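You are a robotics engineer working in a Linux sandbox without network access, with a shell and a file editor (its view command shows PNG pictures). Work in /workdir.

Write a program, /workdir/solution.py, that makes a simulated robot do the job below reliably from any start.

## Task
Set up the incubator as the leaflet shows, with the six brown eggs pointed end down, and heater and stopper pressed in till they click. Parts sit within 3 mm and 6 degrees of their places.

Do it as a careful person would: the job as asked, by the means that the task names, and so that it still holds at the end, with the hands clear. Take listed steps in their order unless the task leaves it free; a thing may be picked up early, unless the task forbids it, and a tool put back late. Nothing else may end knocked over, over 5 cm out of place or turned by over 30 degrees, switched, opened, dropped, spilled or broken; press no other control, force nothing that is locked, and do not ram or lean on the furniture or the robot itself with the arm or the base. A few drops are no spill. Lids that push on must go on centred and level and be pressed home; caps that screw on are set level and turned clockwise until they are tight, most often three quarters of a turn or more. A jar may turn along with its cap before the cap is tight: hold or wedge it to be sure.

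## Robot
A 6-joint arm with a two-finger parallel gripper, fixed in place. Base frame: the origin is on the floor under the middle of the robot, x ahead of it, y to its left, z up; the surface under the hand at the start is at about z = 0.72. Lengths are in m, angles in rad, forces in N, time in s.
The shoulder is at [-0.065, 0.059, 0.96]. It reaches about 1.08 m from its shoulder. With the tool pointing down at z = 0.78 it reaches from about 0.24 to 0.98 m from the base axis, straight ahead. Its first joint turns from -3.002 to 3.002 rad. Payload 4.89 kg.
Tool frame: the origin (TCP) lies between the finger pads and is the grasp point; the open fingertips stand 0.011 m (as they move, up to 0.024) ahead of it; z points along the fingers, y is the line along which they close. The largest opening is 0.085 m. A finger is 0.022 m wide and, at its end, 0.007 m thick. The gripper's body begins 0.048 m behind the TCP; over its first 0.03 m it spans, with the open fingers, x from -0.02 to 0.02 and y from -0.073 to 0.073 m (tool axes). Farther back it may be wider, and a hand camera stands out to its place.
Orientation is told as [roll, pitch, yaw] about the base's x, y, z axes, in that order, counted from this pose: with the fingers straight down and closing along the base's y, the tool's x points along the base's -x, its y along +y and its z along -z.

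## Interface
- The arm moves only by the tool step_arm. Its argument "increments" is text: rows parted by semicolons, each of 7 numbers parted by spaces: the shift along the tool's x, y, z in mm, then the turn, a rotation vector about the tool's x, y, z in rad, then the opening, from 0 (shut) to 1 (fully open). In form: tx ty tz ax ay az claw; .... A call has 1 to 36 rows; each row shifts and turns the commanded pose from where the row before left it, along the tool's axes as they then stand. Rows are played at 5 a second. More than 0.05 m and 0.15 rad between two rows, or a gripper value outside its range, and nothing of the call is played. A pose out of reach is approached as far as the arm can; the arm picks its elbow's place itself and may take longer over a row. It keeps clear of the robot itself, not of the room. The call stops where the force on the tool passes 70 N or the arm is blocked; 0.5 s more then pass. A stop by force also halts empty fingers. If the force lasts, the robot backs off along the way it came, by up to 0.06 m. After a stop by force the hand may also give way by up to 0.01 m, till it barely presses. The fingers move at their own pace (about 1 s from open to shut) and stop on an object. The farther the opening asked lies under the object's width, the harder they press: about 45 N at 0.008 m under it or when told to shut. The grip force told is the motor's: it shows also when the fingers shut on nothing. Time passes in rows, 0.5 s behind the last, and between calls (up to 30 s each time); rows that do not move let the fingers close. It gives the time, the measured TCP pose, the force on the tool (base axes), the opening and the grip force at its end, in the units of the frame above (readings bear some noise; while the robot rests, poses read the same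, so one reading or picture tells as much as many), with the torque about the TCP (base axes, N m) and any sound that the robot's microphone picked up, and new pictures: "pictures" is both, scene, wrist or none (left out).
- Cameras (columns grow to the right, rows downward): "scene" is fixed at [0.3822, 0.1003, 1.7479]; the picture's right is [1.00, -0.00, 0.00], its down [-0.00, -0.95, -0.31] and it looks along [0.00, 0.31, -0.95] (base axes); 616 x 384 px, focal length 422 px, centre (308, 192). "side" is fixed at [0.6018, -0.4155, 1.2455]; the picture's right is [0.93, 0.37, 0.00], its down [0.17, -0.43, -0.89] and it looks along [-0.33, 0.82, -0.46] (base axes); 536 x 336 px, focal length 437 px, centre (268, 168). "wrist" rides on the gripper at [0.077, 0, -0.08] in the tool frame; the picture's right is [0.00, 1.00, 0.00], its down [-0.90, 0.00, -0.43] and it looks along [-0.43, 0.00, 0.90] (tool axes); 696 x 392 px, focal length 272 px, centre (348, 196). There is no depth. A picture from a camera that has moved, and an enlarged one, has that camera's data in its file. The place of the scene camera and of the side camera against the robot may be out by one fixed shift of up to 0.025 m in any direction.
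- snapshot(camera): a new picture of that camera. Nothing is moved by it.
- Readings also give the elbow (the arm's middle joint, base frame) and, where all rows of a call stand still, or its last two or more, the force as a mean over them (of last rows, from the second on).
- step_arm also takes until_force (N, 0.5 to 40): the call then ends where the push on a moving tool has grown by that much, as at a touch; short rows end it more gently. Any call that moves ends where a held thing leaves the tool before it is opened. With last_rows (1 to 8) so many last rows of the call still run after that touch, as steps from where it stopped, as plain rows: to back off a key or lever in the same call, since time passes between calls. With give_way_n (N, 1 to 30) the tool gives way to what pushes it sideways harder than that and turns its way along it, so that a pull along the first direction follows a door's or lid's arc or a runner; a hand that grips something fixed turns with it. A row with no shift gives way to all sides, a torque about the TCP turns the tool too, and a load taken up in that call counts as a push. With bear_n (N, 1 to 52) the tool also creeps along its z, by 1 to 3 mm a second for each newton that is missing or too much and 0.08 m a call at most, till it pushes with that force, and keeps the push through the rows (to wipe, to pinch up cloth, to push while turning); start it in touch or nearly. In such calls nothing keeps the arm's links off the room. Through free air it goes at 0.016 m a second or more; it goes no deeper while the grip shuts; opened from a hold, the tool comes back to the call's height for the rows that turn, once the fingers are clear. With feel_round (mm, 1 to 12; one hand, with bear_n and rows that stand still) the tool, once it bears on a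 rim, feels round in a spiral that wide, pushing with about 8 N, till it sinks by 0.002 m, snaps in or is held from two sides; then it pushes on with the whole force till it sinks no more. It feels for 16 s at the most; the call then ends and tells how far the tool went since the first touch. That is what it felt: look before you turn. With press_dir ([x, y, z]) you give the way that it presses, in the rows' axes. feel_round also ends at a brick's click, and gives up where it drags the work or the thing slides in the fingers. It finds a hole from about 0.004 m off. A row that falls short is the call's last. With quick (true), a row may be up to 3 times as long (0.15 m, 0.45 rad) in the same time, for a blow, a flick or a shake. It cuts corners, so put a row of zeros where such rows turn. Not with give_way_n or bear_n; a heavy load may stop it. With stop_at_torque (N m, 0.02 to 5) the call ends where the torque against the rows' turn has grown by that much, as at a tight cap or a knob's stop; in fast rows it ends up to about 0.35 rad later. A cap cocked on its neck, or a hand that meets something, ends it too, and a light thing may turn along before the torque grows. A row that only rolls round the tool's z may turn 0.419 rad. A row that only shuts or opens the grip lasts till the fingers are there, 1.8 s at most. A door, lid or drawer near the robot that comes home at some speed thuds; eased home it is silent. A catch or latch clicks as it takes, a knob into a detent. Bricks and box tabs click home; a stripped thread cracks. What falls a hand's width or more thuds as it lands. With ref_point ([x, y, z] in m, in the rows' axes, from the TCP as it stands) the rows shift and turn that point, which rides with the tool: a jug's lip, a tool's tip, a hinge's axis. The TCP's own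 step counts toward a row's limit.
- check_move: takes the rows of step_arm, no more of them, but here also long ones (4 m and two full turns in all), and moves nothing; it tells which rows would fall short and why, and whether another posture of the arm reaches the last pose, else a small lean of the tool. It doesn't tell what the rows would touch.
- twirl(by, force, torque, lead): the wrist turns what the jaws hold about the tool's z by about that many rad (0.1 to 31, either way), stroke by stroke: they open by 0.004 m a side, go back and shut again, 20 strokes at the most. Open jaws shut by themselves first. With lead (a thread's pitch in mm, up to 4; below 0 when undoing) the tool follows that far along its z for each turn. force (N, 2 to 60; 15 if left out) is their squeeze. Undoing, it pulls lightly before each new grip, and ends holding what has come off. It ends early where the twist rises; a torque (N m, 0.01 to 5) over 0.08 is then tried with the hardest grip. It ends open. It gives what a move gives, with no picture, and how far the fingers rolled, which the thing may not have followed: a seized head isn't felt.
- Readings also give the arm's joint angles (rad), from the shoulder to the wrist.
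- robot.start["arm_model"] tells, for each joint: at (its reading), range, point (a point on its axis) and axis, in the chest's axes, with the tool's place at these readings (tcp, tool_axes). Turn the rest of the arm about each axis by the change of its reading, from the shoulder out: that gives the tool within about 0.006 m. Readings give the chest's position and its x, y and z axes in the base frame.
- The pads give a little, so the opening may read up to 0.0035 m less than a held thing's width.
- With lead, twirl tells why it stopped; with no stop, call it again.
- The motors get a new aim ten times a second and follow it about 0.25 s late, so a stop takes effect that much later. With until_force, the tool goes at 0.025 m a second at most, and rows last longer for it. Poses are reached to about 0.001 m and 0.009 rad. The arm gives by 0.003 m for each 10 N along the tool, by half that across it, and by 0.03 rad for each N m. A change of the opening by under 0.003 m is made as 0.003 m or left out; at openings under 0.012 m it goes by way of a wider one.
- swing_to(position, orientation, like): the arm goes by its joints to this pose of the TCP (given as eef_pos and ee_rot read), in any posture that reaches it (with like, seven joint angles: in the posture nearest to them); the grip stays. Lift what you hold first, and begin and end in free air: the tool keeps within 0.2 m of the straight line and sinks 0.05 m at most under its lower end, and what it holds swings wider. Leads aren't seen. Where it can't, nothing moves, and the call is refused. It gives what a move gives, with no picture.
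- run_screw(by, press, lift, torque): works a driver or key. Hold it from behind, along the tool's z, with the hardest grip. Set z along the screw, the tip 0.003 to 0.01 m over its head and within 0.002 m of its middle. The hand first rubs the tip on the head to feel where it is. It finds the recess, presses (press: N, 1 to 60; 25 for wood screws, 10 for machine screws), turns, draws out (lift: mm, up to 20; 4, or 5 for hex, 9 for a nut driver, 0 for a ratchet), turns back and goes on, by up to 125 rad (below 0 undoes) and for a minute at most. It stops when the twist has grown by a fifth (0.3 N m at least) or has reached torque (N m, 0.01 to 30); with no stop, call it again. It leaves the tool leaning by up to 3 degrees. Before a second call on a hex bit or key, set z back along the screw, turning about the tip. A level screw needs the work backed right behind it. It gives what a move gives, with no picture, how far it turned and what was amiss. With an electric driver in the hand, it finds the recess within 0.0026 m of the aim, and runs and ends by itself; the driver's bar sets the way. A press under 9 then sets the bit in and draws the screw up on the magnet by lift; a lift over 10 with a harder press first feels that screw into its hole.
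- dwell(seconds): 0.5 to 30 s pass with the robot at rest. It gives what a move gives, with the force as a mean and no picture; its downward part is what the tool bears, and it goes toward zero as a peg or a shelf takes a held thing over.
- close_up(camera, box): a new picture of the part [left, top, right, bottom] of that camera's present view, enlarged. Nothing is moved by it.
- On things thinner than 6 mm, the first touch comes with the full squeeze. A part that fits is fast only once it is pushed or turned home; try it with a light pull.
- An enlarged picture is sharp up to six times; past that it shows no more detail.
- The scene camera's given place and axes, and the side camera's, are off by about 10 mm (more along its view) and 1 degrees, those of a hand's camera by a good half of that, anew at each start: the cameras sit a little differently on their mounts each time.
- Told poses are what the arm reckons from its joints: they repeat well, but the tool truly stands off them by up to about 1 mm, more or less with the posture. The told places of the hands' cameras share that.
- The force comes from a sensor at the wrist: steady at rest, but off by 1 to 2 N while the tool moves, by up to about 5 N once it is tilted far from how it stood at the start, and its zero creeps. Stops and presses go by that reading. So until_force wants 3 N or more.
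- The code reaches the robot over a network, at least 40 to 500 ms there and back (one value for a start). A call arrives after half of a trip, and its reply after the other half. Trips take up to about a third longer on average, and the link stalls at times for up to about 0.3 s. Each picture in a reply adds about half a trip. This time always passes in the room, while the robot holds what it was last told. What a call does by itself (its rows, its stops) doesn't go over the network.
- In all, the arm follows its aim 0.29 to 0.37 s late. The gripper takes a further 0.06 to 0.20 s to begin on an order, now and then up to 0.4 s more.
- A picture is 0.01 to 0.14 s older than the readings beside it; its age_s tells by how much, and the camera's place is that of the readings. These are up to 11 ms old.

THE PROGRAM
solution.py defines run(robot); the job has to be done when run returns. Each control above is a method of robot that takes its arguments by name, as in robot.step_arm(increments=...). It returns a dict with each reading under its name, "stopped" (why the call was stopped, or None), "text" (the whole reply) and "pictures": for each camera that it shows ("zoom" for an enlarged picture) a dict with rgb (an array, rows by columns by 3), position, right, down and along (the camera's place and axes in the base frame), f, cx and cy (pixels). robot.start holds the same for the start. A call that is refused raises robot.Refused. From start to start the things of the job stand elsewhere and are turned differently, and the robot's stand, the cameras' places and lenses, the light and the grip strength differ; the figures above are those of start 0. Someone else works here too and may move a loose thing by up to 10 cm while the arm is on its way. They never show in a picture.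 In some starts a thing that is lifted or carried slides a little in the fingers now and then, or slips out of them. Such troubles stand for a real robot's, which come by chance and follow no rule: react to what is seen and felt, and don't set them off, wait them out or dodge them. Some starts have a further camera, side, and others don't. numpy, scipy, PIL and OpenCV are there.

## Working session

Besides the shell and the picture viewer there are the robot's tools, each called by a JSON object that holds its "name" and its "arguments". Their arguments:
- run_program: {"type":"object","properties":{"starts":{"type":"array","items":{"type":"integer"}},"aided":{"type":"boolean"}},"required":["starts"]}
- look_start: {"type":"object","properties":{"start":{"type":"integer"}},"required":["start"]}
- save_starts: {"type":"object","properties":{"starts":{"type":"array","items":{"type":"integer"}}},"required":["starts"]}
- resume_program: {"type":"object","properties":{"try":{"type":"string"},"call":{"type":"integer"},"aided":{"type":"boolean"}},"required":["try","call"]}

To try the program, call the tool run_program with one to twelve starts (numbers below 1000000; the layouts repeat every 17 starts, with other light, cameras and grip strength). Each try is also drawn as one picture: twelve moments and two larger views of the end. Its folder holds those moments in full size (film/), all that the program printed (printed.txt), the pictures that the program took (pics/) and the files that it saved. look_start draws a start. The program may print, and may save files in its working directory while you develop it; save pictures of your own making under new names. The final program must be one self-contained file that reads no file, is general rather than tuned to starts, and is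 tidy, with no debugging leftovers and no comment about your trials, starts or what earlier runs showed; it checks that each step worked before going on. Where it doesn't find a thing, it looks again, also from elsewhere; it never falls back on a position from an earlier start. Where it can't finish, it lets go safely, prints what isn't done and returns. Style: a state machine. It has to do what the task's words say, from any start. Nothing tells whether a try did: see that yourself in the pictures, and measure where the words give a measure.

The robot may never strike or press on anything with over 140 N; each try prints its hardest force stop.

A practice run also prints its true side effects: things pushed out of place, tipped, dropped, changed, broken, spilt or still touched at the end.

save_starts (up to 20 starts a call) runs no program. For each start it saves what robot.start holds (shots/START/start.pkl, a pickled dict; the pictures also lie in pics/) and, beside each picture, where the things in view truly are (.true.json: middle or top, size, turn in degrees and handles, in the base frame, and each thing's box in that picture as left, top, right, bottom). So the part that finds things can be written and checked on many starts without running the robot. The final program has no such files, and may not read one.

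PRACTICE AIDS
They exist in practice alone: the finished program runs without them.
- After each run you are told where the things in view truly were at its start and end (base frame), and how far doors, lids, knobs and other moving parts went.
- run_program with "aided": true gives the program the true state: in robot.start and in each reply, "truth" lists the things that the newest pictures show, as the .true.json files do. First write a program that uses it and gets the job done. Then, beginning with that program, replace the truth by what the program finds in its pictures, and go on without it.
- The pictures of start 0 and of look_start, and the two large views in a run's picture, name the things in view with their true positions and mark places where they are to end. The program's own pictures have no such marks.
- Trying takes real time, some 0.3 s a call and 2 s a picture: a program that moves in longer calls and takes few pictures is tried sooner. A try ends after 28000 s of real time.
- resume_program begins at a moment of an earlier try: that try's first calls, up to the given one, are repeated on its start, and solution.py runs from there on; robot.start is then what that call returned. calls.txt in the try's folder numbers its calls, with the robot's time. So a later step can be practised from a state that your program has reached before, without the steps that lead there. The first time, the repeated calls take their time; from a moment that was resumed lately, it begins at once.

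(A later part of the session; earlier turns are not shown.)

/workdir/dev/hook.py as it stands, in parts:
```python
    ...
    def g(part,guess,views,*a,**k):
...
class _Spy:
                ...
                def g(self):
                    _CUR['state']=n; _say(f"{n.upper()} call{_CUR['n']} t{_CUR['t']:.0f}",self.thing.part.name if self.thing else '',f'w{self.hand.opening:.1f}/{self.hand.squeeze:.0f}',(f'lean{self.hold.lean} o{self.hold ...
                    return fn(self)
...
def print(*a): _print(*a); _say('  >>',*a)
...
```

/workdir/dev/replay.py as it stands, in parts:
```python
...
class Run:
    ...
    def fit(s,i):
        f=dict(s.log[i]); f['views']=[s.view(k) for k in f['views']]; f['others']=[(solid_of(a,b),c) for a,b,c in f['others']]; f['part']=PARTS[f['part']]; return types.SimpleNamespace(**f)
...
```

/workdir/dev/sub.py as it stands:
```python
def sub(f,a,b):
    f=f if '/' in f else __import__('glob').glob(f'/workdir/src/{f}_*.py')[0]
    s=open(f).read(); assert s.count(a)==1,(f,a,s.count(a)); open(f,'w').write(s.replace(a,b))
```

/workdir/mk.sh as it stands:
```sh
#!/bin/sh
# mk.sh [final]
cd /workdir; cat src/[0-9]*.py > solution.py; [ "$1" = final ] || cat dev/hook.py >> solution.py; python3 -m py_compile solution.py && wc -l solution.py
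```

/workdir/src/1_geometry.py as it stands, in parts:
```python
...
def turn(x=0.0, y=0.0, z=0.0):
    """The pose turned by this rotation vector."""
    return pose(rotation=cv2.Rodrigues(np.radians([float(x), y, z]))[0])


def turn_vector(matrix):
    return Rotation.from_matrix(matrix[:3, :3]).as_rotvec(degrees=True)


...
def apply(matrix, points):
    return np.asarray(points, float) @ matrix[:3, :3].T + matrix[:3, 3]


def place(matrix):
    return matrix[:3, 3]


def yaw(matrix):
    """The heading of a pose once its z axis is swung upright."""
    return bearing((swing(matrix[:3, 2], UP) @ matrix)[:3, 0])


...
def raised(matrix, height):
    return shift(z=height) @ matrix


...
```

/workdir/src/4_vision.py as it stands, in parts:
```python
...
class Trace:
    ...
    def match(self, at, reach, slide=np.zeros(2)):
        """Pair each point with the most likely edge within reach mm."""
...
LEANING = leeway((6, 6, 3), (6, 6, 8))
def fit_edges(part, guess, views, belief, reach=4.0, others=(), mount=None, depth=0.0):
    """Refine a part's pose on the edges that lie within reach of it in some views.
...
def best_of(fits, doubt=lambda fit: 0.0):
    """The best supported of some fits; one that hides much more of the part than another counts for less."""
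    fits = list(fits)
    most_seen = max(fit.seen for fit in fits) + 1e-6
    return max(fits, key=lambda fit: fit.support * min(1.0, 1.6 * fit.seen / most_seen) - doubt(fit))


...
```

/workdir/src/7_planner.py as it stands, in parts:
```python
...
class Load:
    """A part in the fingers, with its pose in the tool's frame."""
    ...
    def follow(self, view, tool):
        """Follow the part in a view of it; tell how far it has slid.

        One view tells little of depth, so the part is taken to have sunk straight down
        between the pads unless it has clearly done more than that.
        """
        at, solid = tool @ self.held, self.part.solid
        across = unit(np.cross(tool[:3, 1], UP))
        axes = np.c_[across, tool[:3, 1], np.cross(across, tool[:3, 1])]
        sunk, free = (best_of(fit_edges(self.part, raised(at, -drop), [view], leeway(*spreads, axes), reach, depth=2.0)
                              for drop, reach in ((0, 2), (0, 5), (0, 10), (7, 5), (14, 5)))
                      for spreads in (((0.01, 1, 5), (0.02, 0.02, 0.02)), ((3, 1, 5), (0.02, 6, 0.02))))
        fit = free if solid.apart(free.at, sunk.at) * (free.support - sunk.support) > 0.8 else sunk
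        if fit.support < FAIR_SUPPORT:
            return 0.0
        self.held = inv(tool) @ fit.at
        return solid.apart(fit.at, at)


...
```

```bash
cd /workdir && cat > t.py <<'E'
exec(open('dev/replay.py').read().split("if __name__")[0])
for run,i in (('037_start206',77),('037_start206',88),('037_start205',75),('037_start200',74)):
    r=Run(run); f=r.fit(i)
    fits=[fit_edges(f.part,raised(f.guess,-d)@turn(z=tw),f.views,LEANING,5) for d in (0,5,10,15) for tw in range(-30,31,4)]
    q=best_of(fits); q=fit_edges(f.part,q.at,f.views,LEANING,2); e=inv(f.tool)@q.at@inv(inv(f.tool)@f.guess)
    print(run,i,round(q.support,2),place(inv(f.tool)@q.at)-place(inv(f.tool)@f.guess),turn_vector(e))
    L=Load.__new__(Load); L.part=f.part; L.held=h0=inv(f.tool)@f.guess@turn(z=yaw(q.at)-yaw(f.guess))
    print('   follow',L.follow(f.views[0],f.tool),place(L.held)-place(h0))
E
python3 t.py
```

```text
037_start206 77 0.94 [ 0.07  0.83 13.5 ] [ 0.27  0.05 -0.66]
   follow 13.508874857783711 [ 0.03  0.82 13.47]
037_start206 88 0.93 [-0.39  0.95  0.72] [-0.5   0.02 -5.34]
   follow 0.9144044704922542 [0.   0.88 0.22]
037_start205 75 0.96 [0.82 0.66 2.7 ] [0.02 0.43 4.89]
   follow 3.519654318610401 [-0.    0.61  3.44]
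037_start200 74 0.96 [1.99 0.52 0.28] [-0.34  0.21 15.8 ]
   follow 2.8324685467077706 [0.02 0.51 2.76]
```

```bash
cd /workdir && python3 - <<'E'
exec(open('dev/sub.py').read())
sub('7','((3, 1, 5), (0.02, 6, 0.02))','((3, 1, 5), (0.02, 6, 4))')
E
cat > t.py <<'E'
exec(open('dev/replay.py').read().split("if __name__")[0])
import os
from multiprocessing import Pool
def one(d):
    out=[]
    try: r=Run(d.split('/')[1])
    except Exception: return out
    for i,f in enumerate(r.log):
        if f['state']!='load': continue
        f=r.fit(i); L=Load.__new__(Load); L.part=f.part; L.held=h0=inv(f.tool)@f.guess
        seen=[]; g=globals(); bo=g['best_of']
        def spy(x):
            q=bo(x); seen.append(q); return q
        g['best_of']=spy
        s=L.follow(f.views[0],f.tool); g['best_of']=bo
        m=f.part.solid.middle
        out.append((s,max(q.support for q in seen),f'{d[5:]} #{i} {f.part.name} '+' '.join(f'[{q.support:.2f} {(apply(inv(f.tool)@q.at,m)-apply(h0,m)).round(1)} {turn_vector(inv(f.tool)@q.at@inv(h0))[1:].round(0)}]' for q in seen)+f' slide {s:.1f}'))
    return out
with Pool(2) as p: rows=sum(p.map(one,sorted(glob.glob('runs/02[89]_*')+glob.glob('runs/03[1467]_*'))),[])
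print(len(rows))
for s,sup,t in rows:
    if s>2 or sup<.55: print(t)
E
time python3 t.py
```

```text
478
028_start24 #58 water pot [0.91 [0.  0.1 7.2] [-0. -0.]] [0.97 [-0.3  0.1  7.7] [-1. -0.]] slide 7.2
028_start30 #54 water pot [0.94 [-0.   0.6  2.6] [-0. -0.]] [0.94 [-1.1  0.5  4.2] [-1.  0.]] slide 2.7
029_start102 #229 thermometer [1.00 [-2.2 -0.1  2.7] [ 0. -0.]] [0.92 [-2.6 -0.1  2.3] [-0.  0.]] slide 3.5
029_start105 #68 water pot [1.00 [0.  0.1 5. ] [-0. -0.]] [0.97 [-0.2  0.1  5.2] [-1. -0.]] slide 5.0
029_start114 #174 thermometer [0.76 [-1.5  0.8  1.3] [0. 0.]] [0.91 [-0.1  0.8  0.1] [0. 1.]] slide 2.2
031_start105 #220 egg carrier [0.19 [-0.  -0.  -0.7] [-0. -0.]] [0.23 [-0.8 -0.1  0.1] [-1. -0.]] slide 0.0
031_start105 #222 egg carrier [0.17 [-0.   0.2 -0.6] [-0.  0.]] [0.19 [-0.6  0.1 -0.2] [-1. -0.]] slide 0.0
034_start116 #54 water pot [0.92 [-0.  -0.3  5.1] [-0.  0.]] [0.94 [-0.2 -0.3  5.5] [-2.  0.]] slide 5.1
037_start200 #53 water pot [0.95 [0.  0.1 2.4] [-0. -0.]] [0.97 [-0.6  0.   3.4] [-2.  0.]] slide 2.4
037_start200 #74 egg carrier [0.20 [0.  0.6 2.8] [0. 0.]] [0.24 [1.7 0.6 0.7] [0. 1.]] slide 0.0
037_start200 #76 egg carrier [0.20 [-0.   0.7  2.7] [0. 0.]] [0.21 [1.6 0.5 0.9] [0. 1.]] slide 0.0
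037_start200 #78 egg carrier [0.21 [0.  0.5 2.7] [ 0. -0.]] [0.22 [1.8 0.5 0.3] [0. 1.]] slide 0.0
037_start200 #80 egg carrier [0.18 [0.  0.6 2.7] [0. 0.]] [0.20 [1.6 0.5 1.1] [1. 0.]] slide 0.0
037_start200 #81 egg carrier [0.17 [0.  0.6 2.7] [ 0. -0.]] [0.20 [1.6 0.6 0.9] [1. 0.]] slide 0.0
037_start205 #75 egg carrier [0.29 [-0.   0.6  3.5] [0. 0.]] [0.96 [0.7 0.6 2.6] [0. 5.]] slide 8.5
037_start206 #77 egg carrier [0.46 [ 0.   0.5 13.3] [ 0. -0.]] [0.89 [-0.   0.8 13.6] [ 0. -1.]] slide 13.3
037_start206 #79 egg carrier [0.22 [-0.1  0.9 12.2] [-0.  0.]] [0.22 [-0.2  0.9 12.3] [-1.  0.]] slide 0.0
037_start206 #81 egg carrier [0.15 [-0.1  0.8 10.3] [-0.  0.]] [0.20 [1.2 0.8 8.2] [-2. -0.]] slide 0.0
037_start206 #83 egg carrier [0.18 [ 0.   0.8 11.5] [-0. -0.]] [0.21 [-0.4  0.8 12. ] [-1. -0.]] slide 0.0
037_start206 #84 egg carrier [0.19 [ 0.   0.9 11.6] [-0. -0.]] [0.20 [-0.4  0.8 12. ] [-1. -0.]] slide 0.0
037_start206 #88 egg carrier [0.24 [0.  1.  0.1] [ 0. -0.]] [0.84 [-0.3  0.8  0.6] [ 0. -5.]] slide 8.6
real	0m33.448s
user	1m0.203s
sys	0m2.107s
```

```bash
cd /workdir && cat > dev/digest.py <<'E'
import sys,glob,re
for f in sorted(glob.glob(f'/workdir/runs/{sys.argv[1]}_*/log.txt')):
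    L=open(f).read().split('\n'); ev=[]; prev=''; cur=''; worst={}
    for l in L:
        if l[:1].isupper():
            st=l.split()[0]; part=' '.join(l.split()[3:]).split(' w')[0] if len(l.split())>4 else ''
            cur=st+' '+part
            if st in('SET_ASIDE','TURN_DIAL') or (st=='INSERT' and prev=='INSERT') or (st=='SURVEY' and prev!='CALIBRATE') or (st=='FIND_BASE' and prev): ev.append(cur.strip()+'@'+l.split()[1][4:])
            prev=st
        elif 'feel_round' in l: ev.append('feel '+cur[7:])
        elif '>>' in l and 'set up' not in l: ev.append(l.strip()[3:])
        elif l.startswith('   sits') and prev=='REVIEW':
            m=re.match(r'   sits (.*?) (True|False) \[(.*?)\] tilt (\S+)',l); o=sum(float(x)**2 for x in m[3].split())**.5
            w=worst.setdefault(m[1],[0,0]); w[0]=max(w[0],round(o,1)); w[1]=max(w[1],float(m[4]))
    print(f.split('/')[-2],ev,worst)
E
python3 dev/digest.py 037; grep -n -B12 -A12 "grasp: the part" runs/037_start206/log.txt | cut -c1-220
```

```text
037_start200 ['feel water pot', 'feel water pot', 'feel drive shaft', 'feel egg carrier', 'INSERT egg carrier@133', 'feel egg carrier', 'INSERT egg carrier@140', 'feel egg carrier', 'INSERT egg carrier@148', 'the egg carrier does not go in', 'SET_ASIDE egg carrier@149', 'TURN_DIAL thermometer@476'] {'egg': [0.5, 1.0], 'dome': [1.0, 0], 'heater': [0, 0], 'thermometer': [0.3, 0], 'stopper': [0.8, 0]}
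037_start201 ['TURN_DIAL thermometer@433'] {'egg': [1.3, 1.3], 'dome': [0.4, 0], 'heater': [0.1, 0], 'thermometer': [0.6, 0], 'stopper': [0.6, 0]}
037_start202 ['TURN_DIAL thermometer@442'] {'egg': [0.8, 0.7], 'dome': [0.3, 0], 'heater': [0.2, 0], 'thermometer': [0.4, 0], 'stopper': [0.7, 0]}
037_start203 ['feel drive shaft', 'feel egg carrier', 'TURN_DIAL thermometer@442'] {'egg': [0.6, 0.8], 'dome': [0.6, 0], 'heater': [0.4, 0], 'thermometer': [0.4, 0], 'stopper': [1.0, 0]}
037_start204 ['SET_ASIDE thermometer@429'] {'egg': [0.6, 0.6], 'dome': [1.3, 0], 'heater': [0.4, 0], 'thermometer': [1.1, 0], 'stopper': [0.5, 0]}
037_start205 ['feel water pot', 'feel drive shaft', 'feel egg carrier', 'the egg carrier does not seem to sit well', 'TURN_DIAL thermometer@457'] {'egg': [0.6, 0.6], 'dome': [1.1, 0], 'heater': [0.1, 0], 'thermometer': [0.6, 0], 'stopper': [0.2, 0]}
037_start206 ['feel water pot', 'feel egg carrier', 'INSERT egg carrier@135', 'feel egg carrier', 'INSERT egg carrier@142', 'feel egg carrier', 'INSERT egg carrier@149', 'the egg carrier does not go in', 'SET_ASIDE egg carrier@150', 'the egg carrier does not seem to sit well', 'grasp: the part has slipped out of the fingers', 'SURVEY heater@456', 'TURN_DIAL thermometer@551'] {'egg': [1.2, 3.9], 'dome': [0.9, 0], 'heater': [0.2, 0], 'thermometer': [0.7, 0], 'stopper': [0.3, 0]}
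037_start207 ['FIND_BASE@5', 'FIND_BASE@11', 'FIND_BASE@17', 'FIND_BASE@23', 'find_base: a pose was out of reach', 'FIND_BASE@26', 'find_base: a pose was out of reach', 'FIND_BASE@29', 'giving up: too many searches for the base', 'not done: water pot, drive shaft, egg carrier, egg, dome, heater, thermometer, stopper'] {}
037_start208 ['SET_ASIDE water pot@71', 'feel water pot', 'TURN_DIAL thermometer@458'] {'egg': [1.4, 1.7], 'dome': [1.5, 0], 'heater': [0.6, 0], 'thermometer': [0.5, 0], 'stopper': [0.5, 0]}
298-   fit#178 base sup 0.60 seen 0.15 at [449.41 377.22 743.54] moved [-0.56 -0.2   0.01] tilt 0.0 turned [-0.    0.   -0.13]
299-   fit#179 dome sup 0.87 seen 0.96 at [463.51 390.68 806.63] moved [-0.57 -0.91  0.1 ] tilt 0.0 turned [-0.   -0.01 -1.16]
300-   sits dome True [ 0.24 -1.05  0.1 ] tilt 0.0 twist 0.0
301-CHOOSE call437 t729 dome w85.3/0 
302-INSPECT call437 t729 heater w85.3/0 
303-   fit#180 heater sup 0.98 seen 1.00 at [160.8 542.6 739.7] moved [0.41 1.53 1.39] tilt 12.5 turned [-8.16 -9.41 -2.37]
304-   fit#181 heater sup 0.97 seen 1.00 at [161.06 541.8  740.01] moved [ 0.26 -0.81  0.31] tilt 13.4 turned [-9.06 -9.81 -1.88]
305-GRASP call447 t744 heater w85.3/0 lean0 o70 g56/10
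306-   fit#182 heater sup 0.96 seen 1.00 at [161.02 541.67 739.84] moved [-0.04 -0.13 -0.17] tilt 13.4 turned [-9.12 -9.82 -2.17]
307-   fit#183 heater sup 0.93 seen 1.00 at [160.89 541.27 739.51] moved [-0.13 -0.39 -0.33] tilt 13.4 turned [-0.   -0.   -1.03]
308-   call451 t752 {'until_force': 5} pos [158.5 544.6 754.6] F [0.6, 0.4, 0.6] w70.0/0 
309-   call454 t758 {} pos [158.3 544.4 784.5] F [0.9, 0.5, 0.5] w48.3/0 stopped in row 6: the held thing left the tool; the commanded pose is now the measured one
310:  >> grasp: the part has slipped out of the fingers
311-RECOVER call454 t758 heater w48.3/0 
312-SURVEY call456 t762 heater w70.4/0 
313-CHOOSE call468 t778 heater w85.3/0 
314-INSPECT call468 t778 heater w85.3/0 
315-   fit#224 heater sup 1.00 seen 1.00 at [161.43 542.98 738.87] moved [-1.09  0.15 -2.39] tilt 12.3 turned [-8.74 -8.71  1.53]
316-   fit#225 heater sup 1.00 seen 1.00 at [161.43 542.98 738.87] moved [ 5.27  3.34 -9.2 ] tilt 12.3 turned [  11.4  -110.43  -64.26]
317-   fit#226 heater sup 1.00 seen 1.00 at [161.43 542.98 738.87] moved [ 1.03 -0.91  2.8 ] tilt 12.3 turned [ 145.21 -101.16   18.86]
318-   fit#227 heater sup 0.97 seen 1.00 at [161.78 542.54 739.7 ] moved [ 0.35 -0.44  0.83] tilt 13.2 turned [-8.78 -9.84 -3.88]
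319-   fit#228 heater sup 0.97 seen 1.00 at [161.79 542.52 739.73] moved [ 5.62  2.89 -8.34] tilt 13.2 turned [  14.08 -110.12  -61.03]
320-   fit#229 heater sup 0.97 seen 1.00 at [161.79 542.52 739.73] moved [ 1.38 -1.36  3.66] tilt 13.2 turned [147.73 -96.48  20.06]
321-GRASP call478 t805 heater w85.3/0 lean0 o70 g56/10
322-   fit#230 heater sup 0.96 seen 1.00 at [161.68 542.37 739.64] moved [-0.1  -0.16 -0.06] tilt 13.2 turned [-9.42 -9.31  2.46]
```

```bash
cd /workdir && ./mk.sh; awk 'length>120{print FILENAME": "FNR": "length}' src/*.py; cp -r src old/src_038
```

```text
2130 solution.py
```

{"name": "run_program", "arguments": {"starts": [207,209,210,211,212,213,214,215,216], "aided": false}}

```text
start 207: the program ran to its end; ended at 685 s after 526 calls; force stops 0; side effects: none; picture: runs/038_start207/film.png
truly, at the start (base frame, m): incubator base middle [0.438, 0.432, 0.744], turned -45.0 degrees; blue water pot middle [0.247, 0.371, 0.73], turned -124.0 degrees; blue water pot middle [0.375, 0.25, 0.73], turned -47.0 degrees; stem thermometer middle [0.206, 0.553, 0.743], turned -130.0 degrees; brown egg middle [0.482, 0.255, 0.755], turned -45.0 degrees; brown egg middle [0.528, 0.302, 0.755], turned -45.0 degrees; clear dome middle [0.348, 0.666, 0.77], turned -47.0 degrees; brown egg middle [0.575, 0.256, 0.755], turned -45.0 degrees; brown egg middle [0.551, 0.092, 0.747], turned 45.0 degrees; white egg carrier middle [0.68, 0.358, 0.74], turned -33.0 degrees; brown egg middle [0.622, 0.209, 0.755], turned -45.0 degrees; black drive shaft middle [0.32, 0.48, 0.761], turned -45.0 degrees; brown egg middle [0.529, 0.209, 0.755], turned -45.0 degrees; yellow heater middle [0.095, 0.505, 0.736], turned 63.0 degrees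; blue filler stopper middle [0.235, 0.455, 0.736], turned -159.0 degrees; incubator parts board middle [0.24, 0.52, 0.743], turned -45.0 degrees
truly, at the end (base frame, m): incubator base middle [0.438, 0.432, 0.744], turned -45.0 degrees; blue water pot middle [0.486, 0.412, 0.742], turned 135.0 degrees; blue water pot middle [0.418, 0.48, 0.742], turned -45.0 degrees; stem thermometer middle [0.452, 0.446, 0.857], turned -45.0 degrees; brown egg middle [0.41, 0.488, 0.788], turned -11.0 degrees; brown egg middle [0.394, 0.431, 0.788], turned 48.0 degrees; clear dome middle [0.452, 0.445, 0.807], turned -78.0 degrees; brown egg middle [0.51, 0.462, 0.788], turned 58.0 degrees; brown egg middle [0.437, 0.388, 0.788], turned 58.0 degrees; white egg carrier middle [0.452, 0.446, 0.776], turned 15.0 degrees; brown egg middle [0.468, 0.504, 0.788], turned 4.0 degrees; black drive shaft middle [0.452, 0.447, 0.771], turned -45.0 degrees; brown egg middle [0.494, 0.404, 0.788], turned -43.0 degrees; yellow heater middle [0.452, 0.445, 0.863], turned 23.0 degrees; blue filler stopper middle [0.387, 0.339, 0.771], turned -177.0 degrees; incubator parts board middle [0.24, 0.52, 0.743], turned -45.0 degrees
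the water pot is not where it was
the incubator is set up

start 209: the program ran to its end; ended at 807 s after 551 calls; force stops 0; side effects: none; picture: runs/038_start209/film.png
truly, at the start (base frame, m): incubator base middle [0.556, 0.483, 0.744], turned -45.0 degrees; blue water pot middle [0.418, 0.378, 0.73], turned 43.0 degrees; blue water pot middle [0.482, 0.289, 0.73], turned 123.0 degrees; stem thermometer middle [0.352, 0.604, 0.743], turned -37.0 degrees; brown egg middle [0.533, 0.247, 0.747], turned -31.0 degrees; brown egg middle [0.626, 0.337, 0.755], turned -45.0 degrees; clear dome middle [0.459, 0.724, 0.77], turned -38.0 degrees; brown egg middle [0.672, 0.291, 0.755], turned -45.0 degrees; brown egg middle [0.69, 0.126, 0.747], turned 11.0 degrees; white egg carrier middle [0.82, 0.391, 0.74], turned -43.0 degrees; brown egg middle [0.783, 0.235, 0.747], turned -125.0 degrees; black drive shaft middle [0.426, 0.515, 0.761], turned -45.0 degrees; brown egg middle [0.626, 0.244, 0.755], turned -45.0 degrees; yellow heater middle [0.292, 0.511, 0.739], turned 119.0 degrees; blue filler stopper middle [0.208, 0.576, 0.73], turned 98.0 degrees; incubator parts board middle [0.346, 0.556, 0.743], turned -45.0 degrees
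truly, at the end (base frame, m): incubator base middle [0.557, 0.483, 0.744], turned -45.0 degrees; blue water pot middle [0.537, 0.531, 0.742], turned -45.0 degrees; blue water pot middle [0.605, 0.463, 0.742], turned 135.0 degrees; stem thermometer middle [0.571, 0.496, 0.857], turned -45.0 degrees; brown egg middle [0.613, 0.454, 0.788], turned -31.0 degrees; brown egg middle [0.629, 0.512, 0.788], turned 29.0 degrees; clear dome middle [0.57, 0.496, 0.807], turned -52.0 degrees; brown egg middle [0.513, 0.482, 0.788], turned 58.0 degrees; brown egg middle [0.555, 0.439, 0.788], turned 59.0 degrees; white egg carrier middle [0.571, 0.497, 0.776], turned -45.0 degrees; brown egg middle [0.587, 0.555, 0.788], turned -94.0 degrees; black drive shaft middle [0.571, 0.497, 0.771], turned -45.0 degrees; brown egg middle [0.529, 0.54, 0.788], turned -18.0 degrees; yellow heater middle [0.57, 0.496, 0.863], turned 111.0 degrees; blue filler stopper middle [0.506, 0.39, 0.771], turned 82.0 degrees; incubator parts board middle [0.346, 0.556, 0.743], turned -45.0 degrees
the incubator is set up

start 210: the program ran to its end; ended at 799 s after 588 calls; force stops 0; side effects: none; picture: runs/038_start210/film.png
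truly, at the start (base frame, m): incubator base middle [0.634, 0.481, 0.744], turned -45.0 degrees; blue water pot middle [0.489, 0.405, 0.73], turned -135.0 degrees; blue water pot middle [0.533, 0.332, 0.73], turned -61.0 degrees; stem thermometer middle [0.301, 0.563, 0.737], turned -119.0 degrees; brown egg middle [0.584, 0.273, 0.747], turned -110.0 degrees; brown egg middle [0.697, 0.337, 0.755], turned -45.0 degrees; clear dome middle [0.501, 0.713, 0.77], turned -44.0 degrees; brown egg middle [0.743, 0.291, 0.755], turned -45.0 degrees; brown egg middle [0.719, 0.109, 0.747], turned 118.0 degrees; white egg carrier middle [0.865, 0.427, 0.74], turned -46.0 degrees; brown egg middle [0.877, 0.232, 0.747], turned -48.0 degrees; black drive shaft middle [0.497, 0.515, 0.761], turned -45.0 degrees; brown egg middle [0.697, 0.244, 0.755], turned -45.0 degrees; yellow heater middle [0.371, 0.503, 0.739], turned 92.0 degrees; blue filler stopper middle [0.257, 0.619, 0.73], turned -121.0 degrees; wooden egg stand middle [0.72, 0.267, 0.732], turned -45.0 degrees
truly, at the end (base frame, m): incubator base middle [0.634, 0.481, 0.744], turned -45.0 degrees; blue water pot middle [0.614, 0.529, 0.742], turned 135.0 degrees; blue water pot middle [0.683, 0.462, 0.742], turned -45.0 degrees; stem thermometer middle [0.647, 0.497, 0.857], turned -45.0 degrees; brown egg middle [0.691, 0.451, 0.788], turned -52.0 degrees; brown egg middle [0.633, 0.437, 0.788], turned -80.0 degrees; clear dome middle [0.647, 0.496, 0.807], turned -61.0 degrees; brown egg middle [0.665, 0.552, 0.788], turned -68.0 degrees; brown egg middle [0.591, 0.48, 0.788], turned 142.0 degrees; white egg carrier middle [0.649, 0.495, 0.776], turned -46.0 degrees; brown egg middle [0.707, 0.509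, 0.788], turned -31.0 degrees; black drive shaft middle [0.649, 0.495, 0.771], turned -45.0 degrees; brown egg middle [0.607, 0.538, 0.788], turned -11.0 degrees; yellow heater middle [0.647, 0.496, 0.863], turned 80.0 degrees; blue filler stopper middle [0.584, 0.388, 0.771], turned -130.0 degrees; incubator parts board middle [0.417, 0.556, 0.743], turned -45.0 degrees
the water pot is not where it was
grasp: the part has slipped out of the fingers
the incubator is set up

start 211: the program ran to its end; ended at 672 s after 521 calls; force stops 0; side effects: none; picture: runs/038_start211/film.png
truly, at the start (base frame, m): incubator base middle [0.415, 0.483, 0.744], turned -45.0 degrees; blue water pot middle [0.268, 0.376, 0.73], turned 42.0 degrees; blue water pot middle [0.336, 0.34, 0.73], turned 48.0 degrees; stem thermometer middle [0.108, 0.499, 0.737], turned 123.0 degrees; brown egg middle [0.438, 0.291, 0.755], turned -45.0 degrees; brown egg middle [0.484, 0.337, 0.755], turned -45.0 degrees; clear dome middle [0.32, 0.722, 0.77], turned -53.0 degrees; brown egg middle [0.531, 0.291, 0.755], turned -45.0 degrees; brown egg middle [0.46, 0.169, 0.747], turned -159.0 degrees; white egg carrier middle [0.655, 0.382, 0.74], turned -25.0 degrees; brown egg middle [0.615, 0.183, 0.747], turned 33.0 degrees; black drive shaft middle [0.29, 0.53, 0.761], turned -46.0 degrees; brown egg middle [0.484, 0.244, 0.755], turned -45.0 degrees; yellow heater middle [0.2, 0.617, 0.742], turned -160.0 degrees; blue filler stopper middle [0.142, 0.546, 0.731], turned -109.0 degrees; incubator parts board middle [0.211, 0.572, 0.743], turned -46.0 degrees
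truly, at the end (base frame, m): incubator base middle [0.415, 0.483, 0.744], turned -45.0 degrees; blue water pot middle [0.464, 0.463, 0.742], turned -45.0 degrees; blue water pot middle [0.396, 0.531, 0.742], turned 135.0 degrees; stem thermometer middle [0.431, 0.496, 0.857], turned -45.0 degrees; brown egg middle [0.386, 0.539, 0.788], turned -48.0 degrees; brown egg middle [0.371, 0.481, 0.788], turned 33.0 degrees; clear dome middle [0.43, 0.496, 0.807], turned -67.0 degrees; brown egg middle [0.486, 0.514, 0.788], turned 63.0 degrees; brown egg middle [0.414, 0.44, 0.788], turned -115.0 degrees; white egg carrier middle [0.429, 0.498, 0.776], turned 16.0 degrees; brown egg middle [0.443, 0.556, 0.788], turned 79.0 degrees; black drive shaft middle [0.429, 0.497, 0.771], turned -45.0 degrees; brown egg middle [0.472, 0.456, 0.788], turned -32.0 degrees; yellow heater middle [0.43, 0.496, 0.863], turned 175.0 degrees; blue filler stopper middle [0.364, 0.39, 0.771], turned 123.0 degrees; incubator parts board middle [0.211, 0.572, 0.743], turned -46.0 degrees
the incubator is set up

start 212: the program ran to its end; ended at 669 s after 531 calls; force stops 0; side effects: none; picture: runs/038_start212/film.png
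truly, at the start (base frame, m): incubator base middle [0.553, 0.471, 0.744], turned -45.0 degrees; blue water pot middle [0.39, 0.379, 0.73], turned 11.0 degrees; blue water pot middle [0.452, 0.33, 0.73], turned -59.0 degrees; stem thermometer middle [0.34, 0.437, 0.731], turned -77.0 degrees; brown egg middle [0.502, 0.268, 0.747], turned 127.0 degrees; brown egg middle [0.627, 0.646, 0.747], turned -57.0 degrees; clear dome middle [0.445, 0.707, 0.77], turned -41.0 degrees; brown egg middle [0.672, 0.291, 0.755], turned -45.0 degrees; brown egg middle [0.721, 0.17, 0.747], turned 138.0 degrees; white egg carrier middle [0.776, 0.405, 0.74], turned -47.0 degrees; brown egg middle [0.761, 0.211, 0.747], turned 47.0 degrees; black drive shaft middle [0.426, 0.515, 0.761], turned -45.0 degrees; brown egg middle [0.553, 0.206, 0.747], turned -26.0 degrees; yellow heater middle [0.241, 0.534, 0.736], turned 60.0 degrees; blue filler stopper middle [0.38, 0.477, 0.736], turned -45.0 degrees; wooden egg stand middle [0.649, 0.267, 0.732], turned -45.0 degrees
truly, at the end (base frame, m): incubator base middle [0.596, 0.489, 0.744], turned -44.0 degrees; blue water pot middle [0.645, 0.47, 0.742], turned -44.0 degrees; blue water pot middle [0.577, 0.537, 0.742], turned -44.0 degrees; stem thermometer middle [0.609, 0.503, 0.857], turned -44.0 degrees; brown egg middle [0.553, 0.487, 0.788], turned 139.0 degrees; brown egg middle [0.624, 0.562, 0.788], turned -112.0 degrees; clear dome middle [0.61, 0.503, 0.807], turned -69.0 degrees; brown egg middle [0.596, 0.445, 0.788], turned -74.0 degrees; brown egg middle [0.567, 0.545, 0.788], turned -150.0 degrees; white egg carrier middle [0.61, 0.503, 0.776], turned -44.0 degrees; brown egg middle [0.654, 0.462, 0.788],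 turned 98.0 degrees; black drive shaft middle [0.61, 0.503, 0.771], turned -44.0 degrees; brown egg middle [0.668, 0.52, 0.788], turned -9.0 degrees; yellow heater middle [0.61, 0.503, 0.863], turned 32.0 degrees; blue filler stopper middle [0.547, 0.395, 0.771], turned -49.0 degrees; incubator parts board middle [0.346, 0.556, 0.743], turned -45.0 degrees
insert: the base is not where it was
the incubator is set up

start 213: the program ran to its end; ended at 709 s after 558 calls; force stops 0; side effects: none; picture: runs/038_start213/film.png
truly, at the start (base frame, m): incubator base middle [0.592, 0.448, 0.744], turned -45.0 degrees; blue water pot middle [0.431, 0.353, 0.73], turned 46.0 degrees; blue water pot middle [0.5, 0.309, 0.73], turned 34.0 degrees; stem thermometer middle [0.421, 0.462, 0.743], turned 37.0 degrees; brown egg middle [0.539, 0.225, 0.747], turned -166.0 degrees; brown egg middle [0.661, 0.302, 0.755], turned -45.0 degrees; clear dome middle [0.497, 0.655, 0.77], turned -46.0 degrees; brown egg middle [0.708, 0.255, 0.755], turned -45.0 degrees; brown egg middle [0.684, 0.087, 0.747], turned -54.0 degrees; white egg carrier middle [0.815, 0.358, 0.74], turned -45.0 degrees; brown egg middle [0.831, 0.189, 0.747], turned -127.0 degrees; black drive shaft middle [0.462, 0.48, 0.761], turned -45.0 degrees; brown egg middle [0.617, 0.151, 0.747], turned -88.0 degrees; yellow heater middle [0.264, 0.504, 0.736], turned -44.0 degrees; blue filler stopper middle [0.352, 0.453, 0.731], turned 132.0 degrees; wooden egg stand middle [0.684, 0.232, 0.732], turned -45.0 degrees
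truly, at the end (base frame, m): incubator base middle [0.592, 0.448, 0.744], turned -45.0 degrees; blue water pot middle [0.573, 0.496, 0.742], turned -45.0 degrees; blue water pot middle [0.64, 0.428, 0.742], turned -45.0 degrees; stem thermometer middle [0.606, 0.461, 0.857], turned -45.0 degrees; brown egg middle [0.664, 0.478, 0.788], turned -152.0 degrees; brown egg middle [0.621, 0.52, 0.788], turned -66.0 degrees; clear dome middle [0.606, 0.461, 0.807], turned -56.0 degrees; brown egg middle [0.59, 0.404, 0.788], turned -68.0 degrees; brown egg middle [0.648, 0.42, 0.788], turned -8.0 degrees; white egg carrier middle [0.606, 0.462, 0.776], turned -45.0 degrees; brown egg middle [0.548, 0.446, 0.788], turned -98.0 degrees; black drive shaft middle [0.606, 0.462, 0.771], turned -45.0 degrees; brown egg middle [0.563, 0.504, 0.788], turned -9.0 degrees; yellow heater middle [0.606, 0.461, 0.863], turned -59.0 degrees; blue filler stopper middle [0.541, 0.354, 0.771], turned -19.0 degrees; incubator parts board middle [0.382, 0.52, 0.743], turned -45.0 degrees
the water pot is not where it was
the incubator is set up

start 214: the program ran to its end; ended at 613 s after 511 calls; force stops 0; side effects: none; picture: runs/038_start214/film.png
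truly, at the start (base frame, m): incubator base middle [0.459, 0.45, 0.744], turned -45.0 degrees; blue water pot middle [0.303, 0.336, 0.73], turned 39.0 degrees; blue water pot middle [0.398, 0.274, 0.73], turned -53.0 degrees; stem thermometer middle [0.151, 0.482, 0.737], turned 18.0 degrees; brown egg middle [0.473, 0.255, 0.755], turned -45.0 degrees; brown egg middle [0.52, 0.302, 0.755], turned -45.0 degrees; clear dome middle [0.365, 0.669, 0.77], turned -40.0 degrees; brown egg middle [0.566, 0.255, 0.755], turned -45.0 degrees; brown egg middle [0.59, 0.104, 0.747], turned -136.0 degrees; white egg carrier middle [0.656, 0.354, 0.74], turned -41.0 degrees; brown egg middle [0.648, 0.156, 0.747], turned 87.0 degrees; black drive shaft middle [0.32, 0.48, 0.761], turned -45.0 degrees; brown egg middle [0.438, 0.162, 0.747], turned 12.0 degrees; yellow heater middle [0.192, 0.622, 0.742], turned 71.0 degrees; blue filler stopper middle [0.274, 0.441, 0.736], turned -45.0 degrees; wooden egg stand middle [0.543, 0.232, 0.732], turned -45.0 degrees
truly, at the end (base frame, m): incubator base middle [0.46, 0.45, 0.744], turned -45.0 degrees; blue water pot middle [0.508, 0.43, 0.742], turned -45.0 degrees; blue water pot middle [0.439, 0.498, 0.742], turned -45.0 degrees; stem thermometer middle [0.472, 0.464, 0.857], turned -44.0 degrees; brown egg middle [0.516, 0.422, 0.788], turned -13.0 degrees; brown egg middle [0.49, 0.522, 0.788], turned -76.0 degrees; clear dome middle [0.473, 0.464, 0.807], turned -64.0 degrees; brown egg middle [0.458, 0.407, 0.788], turned -62.0 degrees; brown egg middle [0.431, 0.507, 0.788], turned -58.0 degrees; white egg carrier middle [0.474, 0.465, 0.776], turned -45.0 degrees; brown egg middle [0.416, 0.45, 0.788], turned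 134.0 degrees; black drive shaft middle [0.474, 0.464, 0.771], turned -45.0 degrees; brown egg middle [0.532, 0.48, 0.788], turned 40.0 degrees; yellow heater middle [0.473, 0.464, 0.863], turned 25.0 degrees; blue filler stopper middle [0.409, 0.357, 0.771], turned -44.0 degrees; incubator parts board middle [0.24, 0.52, 0.743], turned -45.0 degrees
the incubator is set up

start 215: the program ran to its end; ended at 830 s after 514 calls; force stops 0; side effects: none; picture: runs/038_start215/film.png
truly, at the start (base frame, m): incubator base middle [0.486, 0.412, 0.744], turned -45.0 degrees; blue water pot middle [0.567, 0.56, 0.73], turned 54.0 degrees; blue water pot middle [0.371, 0.278, 0.73], turned 40.0 degrees; stem thermometer middle [0.269, 0.346, 0.737], turned 176.0 degrees; brown egg middle [0.454, 0.165, 0.747], turned 60.0 degrees; brown egg middle [0.555, 0.267, 0.755], turned -45.0 degrees; clear dome middle [0.393, 0.624, 0.77], turned -50.0 degrees; brown egg middle [0.602, 0.22, 0.755], turned -45.0 degrees; brown egg middle [0.585, 0.059, 0.747], turned -25.0 degrees; white egg carrier middle [0.715, 0.322, 0.74], turned -46.0 degrees; brown egg middle [0.73, 0.155, 0.747], turned 128.0 degrees; black drive shaft middle [0.356, 0.445, 0.761], turned -45.0 degrees; brown egg middle [0.555, 0.173, 0.755], turned -45.0 degrees; yellow heater middle [0.238, 0.465, 0.742], turned 41.0 degrees; blue filler stopper middle [0.131, 0.476, 0.73], turned 7.0 degrees; wooden egg stand middle [0.578, 0.197, 0.732], turned -45.0 degrees
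truly, at the end (base frame, m): incubator base middle [0.486, 0.412, 0.744], turned -45.0 degrees; blue water pot middle [0.466, 0.46, 0.742], turned -45.0 degrees; blue water pot middle [0.534, 0.392, 0.742], turned -45.0 degrees; stem thermometer middle [0.499, 0.426, 0.857], turned -45.0 degrees; brown egg middle [0.442, 0.411, 0.788], turned 86.0 degrees; brown egg middle [0.515, 0.485, 0.788], turned -72.0 degrees; clear dome middle [0.499, 0.426, 0.807], turned -77.0 degrees; brown egg middle [0.484, 0.369, 0.788], turned -62.0 degrees; brown egg middle [0.457, 0.47, 0.788], turned 20.0 degrees; white egg carrier middle [0.5, 0.427, 0.776], turned -45.0 degrees; brown egg middle [0.558, 0.443, 0.788], turned 160.0 degrees; black drive shaft middle [0.5, 0.426, 0.771], turned -45.0 degrees; brown egg middle [0.542, 0.385, 0.788], turned -5.0 degrees; yellow heater middle [0.499, 0.426, 0.863], turned 19.0 degrees; blue filler stopper middle [0.435, 0.319, 0.771], turned -16.0 degrees; incubator parts board middle [0.276, 0.485, 0.743], turned -45.0 degrees
the incubator is set up

start 216: the program ran to its end; ended at 837 s after 538 calls; force stops 0; side effects: none; picture: runs/038_start216/film.png
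truly, at the start (base frame, m): incubator base middle [0.38, 0.448, 0.744], turned -45.0 degrees; blue water pot middle [0.255, 0.33, 0.73], turned -22.0 degrees; blue water pot middle [0.331, 0.212, 0.73], turned -119.0 degrees; stem thermometer middle [0.094, 0.52, 0.737], turned -58.0 degrees; brown egg middle [0.402, 0.255, 0.755], turned -45.0 degrees; brown egg middle [0.449, 0.302, 0.755], turned -45.0 degrees; clear dome middle [0.277, 0.68, 0.77], turned -44.0 degrees; brown egg middle [0.496, 0.255, 0.755], turned -45.0 degrees; brown egg middle [0.518, 0.084, 0.747], turned 126.0 degrees; white egg carrier middle [0.581, 0.36, 0.74], turned -41.0 degrees; brown egg middle [0.542, 0.209, 0.755], turned -45.0 degrees; black drive shaft middle [0.238, 0.512, 0.761], turned -39.0 degrees; brown egg middle [0.423, 0.122, 0.747], turned 65.0 degrees; yellow heater middle [0.128, 0.601, 0.742], turned 141.0 degrees; blue filler stopper middle [0.097, 0.45, 0.73], turned 25.0 degrees; incubator parts board middle [0.154, 0.544, 0.743], turned -39.0 degrees
truly, at the end (base frame, m): incubator base middle [0.38, 0.448, 0.744], turned -45.0 degrees; blue water pot middle [0.36, 0.496, 0.742], turned 135.0 degrees; blue water pot middle [0.427, 0.428, 0.742], turned 135.0 degrees; stem thermometer middle [0.394, 0.462, 0.857], turned -42.0 degrees; brown egg middle [0.352, 0.505, 0.788], turned -50.0 degrees; brown egg middle [0.452, 0.479, 0.788], turned 48.0 degrees; clear dome middle [0.394, 0.462, 0.807], turned -65.0 degrees; brown egg middle [0.337, 0.447, 0.788], turned 52.0 degrees; brown egg middle [0.41, 0.521, 0.788], turned 170.0 degrees; white egg carrier middle [0.394, 0.463, 0.776], turned -45.0 degrees; brown egg middle [0.437, 0.421, 0.788],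 turned -35.0 degrees; black drive shaft middle [0.394, 0.462, 0.771], turned -45.0 degrees; brown egg middle [0.379, 0.405, 0.788], turned 118.0 degrees; yellow heater middle [0.394, 0.462, 0.863], turned 125.0 degrees; blue filler stopper middle [0.329, 0.354, 0.771], turned 10.0 degrees; incubator parts board middle [0.154, 0.544, 0.743], turned -39.0 degrees
the water pot has slid 4 mm in the fingers
carry: the part has slipped out of the fingers
the incubator is set up
```

```bash
cd /workdir && python3 dev/digest.py 038; sed -n 1,34p runs/038_start212/log.txt | cut -c1-200; for s in 207 210 213; do grep -B7 "water pot is not where" runs/038_start$s/log.txt | cut -c1-170; done
```

```text
038_start207 ['the water pot is not where it was', 'SURVEY water pot@64', 'TURN_DIAL thermometer@448'] {'egg': [0.9, 0.6], 'dome': [1.5, 0], 'heater': [0.1, 0], 'thermometer': [0.9, 0], 'stopper': [0.6, 0]}
038_start209 ['feel water pot', 'feel drive shaft', 'SET_ASIDE thermometer@428', 'TURN_DIAL thermometer@469'] {'egg': [1.0, 0.4], 'dome': [1.6, 0], 'heater': [0.2, 0], 'thermometer': [0.7, 0], 'stopper': [0.4, 0]}
038_start210 ['the water pot is not where it was', 'SURVEY water pot@38', 'feel drive shaft', 'grasp: the part has slipped out of the fingers', 'SURVEY egg@296', 'TURN_DIAL thermometer@511'] {'egg': [0.6, 0.4], 'dome': [1.6, 0], 'heater': [0.1, 0], 'thermometer': [0.8, 0], 'stopper': [0.4, 0]}
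038_start211 ['feel drive shaft', 'TURN_DIAL thermometer@436'] {'egg': [0.7, 0.5], 'dome': [1.7, 0], 'heater': [0.1, 0], 'thermometer': [0.7, 0], 'stopper': [0.5, 0]}
038_start212 ['insert: the base is not where it was', 'SURVEY water pot@48', 'feel water pot', 'feel water pot', 'feel drive shaft', 'TURN_DIAL thermometer@450'] {'egg': [0.8, 0.2], 'dome': [1.0, 0], 'heater': [0.2, 0], 'thermometer': [0.4, 0], 'stopper': [0.5, 0]}
038_start213 ['the water pot is not where it was', 'SURVEY water pot@38', 'TURN_DIAL thermometer@470'] {'egg': [1.0, 0], 'dome': [0.5, 0], 'heater': [0.3, 0], 'thermometer': [0.4, 0], 'stopper': [0.8, 0]}
038_start214 ['feel drive shaft', 'TURN_DIAL thermometer@432'] {'egg': [0.7, 0.3], 'dome': [1.0, 0], 'heater': [0.1, 0], 'thermometer': [0.5, 0], 'stopper': [0.5, 0]}
038_start215 ['feel water pot', 'feel drive shaft', 'TURN_DIAL thermometer@435'] {'egg': [0.6, 1.5], 'dome': [1.4, 0], 'heater': [0.2, 0], 'thermometer': [0.2, 0], 'stopper': [1.4, 0]}
038_start216 ['the water pot has slid 4 mm in the fingers', 'feel water pot', 'feel drive shaft', 'carry: the part has slipped out of the fingers', 'SURVEY heater@379'] {'egg': [1.0, 2.1], 'dome': [0.6, 0], 'heater': [0.3, 0], 'thermometer': [1.0, 0], 'stopper': [0.2, 0]}
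FIND_BASE call0 t0  w85.1/0 
CALIBRATE call5 t4  w85.1/0 
SURVEY call17 t19  w85.1/0 
CHOOSE call29 t29  w85.1/0 
INSPECT call29 t29 water pot w85.1/0 
   call32 t44 {'until_force': 10} pos [449.4 421.2 844.5] F [-0.1, 0.3, 0.0] w85.1/0 
   fit#51 water pot sup 0.99 seen 1.00 at [390.37 378.77 730.47] moved [0.17 1.24 0.46] tilt 0.0 turned [0.   0.   0.65]
GRASP call34 t44 water pot w85.1/0 lean0 o70 g55.7/6
   call37 t48 {'until_force': 10} pos [389.9 379.3 793.6] F [-0.5, 0.3, 0.2] w70.4/0 
   fit#52 water pot sup 0.97 seen 0.95 at [390.29 378.84 730.36] moved [-0.08  0.06 -0.11] tilt 0.0 turned [ 0.   -0.    0.02]
   fit#53 water pot sup 0.94 seen 0.91 at [390.28 378.91 730.24] moved [-0.01  0.08 -0.12] tilt 0.0 turned [ 0.   -0.    0.09]
   call39 t52 {'until_force': 5} pos [390.3 378.4 748.3] F [-0.2, 0.2, 0.3] w70.4/0 
CARRY call42 t57 water pot w56.0/17 
   call45 t62 {'until_force': 10} pos [601.2 450.8 800.6] F [-0.1, -0.1, 0.3] w56.0/16 
INSERT call45 t62 water pot w56.0/16 
   load#54 [0.92 [-0.   -0.06 -0.23] -0.0] [0.97 [-1.79  0.05  2.08] -1.0] slide 0.2
   fit#55 base sup 0.08 seen 0.63 at [552.8  472.01 743.64] moved [-0.87  0.79  0.  ] tilt 0.1 turned [ 0. -0. -0.]
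  >> insert: the base is not where it was
RECOVER call47 t62 water pot w56.0/16 
SURVEY call48 t64 water pot w56.0/17 
CARRY call60 t74 water pot w56.0/16 
   call63 t92 {'until_force': 10} pos [643.7 468.8 800.9] F [0.2, 0.3, -0.3] w56.0/16 
INSERT call63 t92 water pot w56.0/16 
   load#117 [0.97 [ 0.01 -0.08  3.77] -0.0] [0.97 [-0.95 -0.03  5.01] -0.6] slide 3.8
   fit#118 base sup 0.98 seen 0.66 at [596.01 488.15 743.59] moved [-0.01 -0.17  0.03] tilt 0.0 turned [-0.01  0.    0.1 ]
   call66 t95 {'until_force': 6} pos [644.1 469.7 773.8] F [-0.3, 0.5, 0.0] w56.0/17 
   call68 t98 {'until_force': 6} pos [643.7 468.8 771.1] F [0.2, 0.6, 0.8] w56.0/17 stopped in row 8: F
   call69 t101 {'bear_n': 5, 'feel_round': 3, 'press_dir': [0.002, 0.004, 1.0]} pos [643.7 470.4 764. ] F [-0.3, 0.3, 0.1] w56.0/17 the tool went since the first touch: [0.0001, 0.0013, -0.007]|stoppe
VERIFY call71 t105 water pot w64.3/0 
   fit#119 base sup 0.89 seen 0.54 at [596.03 488.27 743.55] moved [ 0.02  0.12 -0.04] tilt 0.0 turned [ 0.    0.   -0.17]
   fit#120 water pot sup 0.94 seen 0.95 at [644.25 469.89 742.57] moved [-0.24  0.47  0.52] tilt 0.0 turned [0.   0.   0.13]
   sits water pot True [-0.5   0.17  0.52] tilt 0.0 twist 0.4
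CHOOSE call76 t108 water pot w85.1/0 
INSPECT call76 t108 water pot w85.1/0 
   sits water pot True [ 0.52 -0.21  0.28] tilt 0.0 twist 0.2
CHOOSE call57 t78 water pot w85.2/0 
INSPECT call57 t78 water pot w85.2/0 
   fit#58 water pot sup 1.00 seen 1.00 at [374.37 249.2  730.04] moved [-0.6   2.18  2.77] tilt 0.0 turned [ 0.   -0.   -0.03]
GRASP call61 t81 water pot w85.2/0 lean0 o70 g55.7/6
   fit#59 water pot sup 0.61 seen 0.95 at [373.47 250.63 728.57] moved [-0.9   1.43 -1.47] tilt 6.6 turned [4.49 4.9  0.03]
   fit#60 water pot sup 0.36 seen 0.91 at [373.25 251.79 728.75] moved [-0.22  1.16  0.18] tilt 6.6 turned [-0.  0.  0.]
  >> the water pot is not where it was
INSPECT call29 t31 water pot w85.0/0 
   call32 t46 {'until_force': 10} pos [590.7 353.2 849.8] F [0.1, -0.5, 0.4] w85.0/0 
   fit#49 water pot sup 0.97 seen 1.00 at [532.43 331.92 729.98] moved [0.11 1.48 1.75] tilt 0.0 turned [ 0.   -0.    0.04]
GRASP call34 t46 water pot w85.0/0 lean0 o70 g55.7/6
   call37 t52 {'until_force': 10} pos [531.7 332.2 793.5] F [1.0, -0.6, 1.2] w70.6/0 
   fit#50 water pot sup 0.65 seen 0.95 at [532.09 332.81 729.53] moved [-0.33  0.89 -0.45] tilt 4.8 turned [ 4.73  0.9  -0.05]
   fit#51 water pot sup 0.31 seen 0.91 at [531.14 332.44 729.14] moved [-0.95 -0.37 -0.39] tilt 4.8 turned [ 0.    0.   -0.08]
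  >> the water pot is not where it was
INSPECT call29 t31 water pot w85.1/0 
   call32 t46 {'until_force': 10} pos [490.5 385.9 845.4] F [0.0, -0.2, 0.7] w85.1/0 
   fit#51 water pot sup 1.00 seen 1.00 at [431.27 352.75 731.21] moved [0.16 1.42 3.09] tilt 0.0 turned [-0.    0.   -0.29]
GRASP call34 t46 water pot w85.1/0 lean0 o64 g55.7/6
   call37 t51 {'until_force': 10} pos [431.8 353.2 794.2] F [-0.5, -0.3, 0.5] w64.4/0 
   fit#52 water pot sup 0.52 seen 0.95 at [431.27 352.75 731.31] moved [-0.   0.   0.1] tilt 0.0 turned [-0.  0. -0.]
   fit#53 water pot sup 0.00 seen 0.91 at [431.27 352.75 731.31] moved [0. 0. 0.] tilt 0.0 turned [0. 0. 0.]
  >> the water pot is not where it was
```

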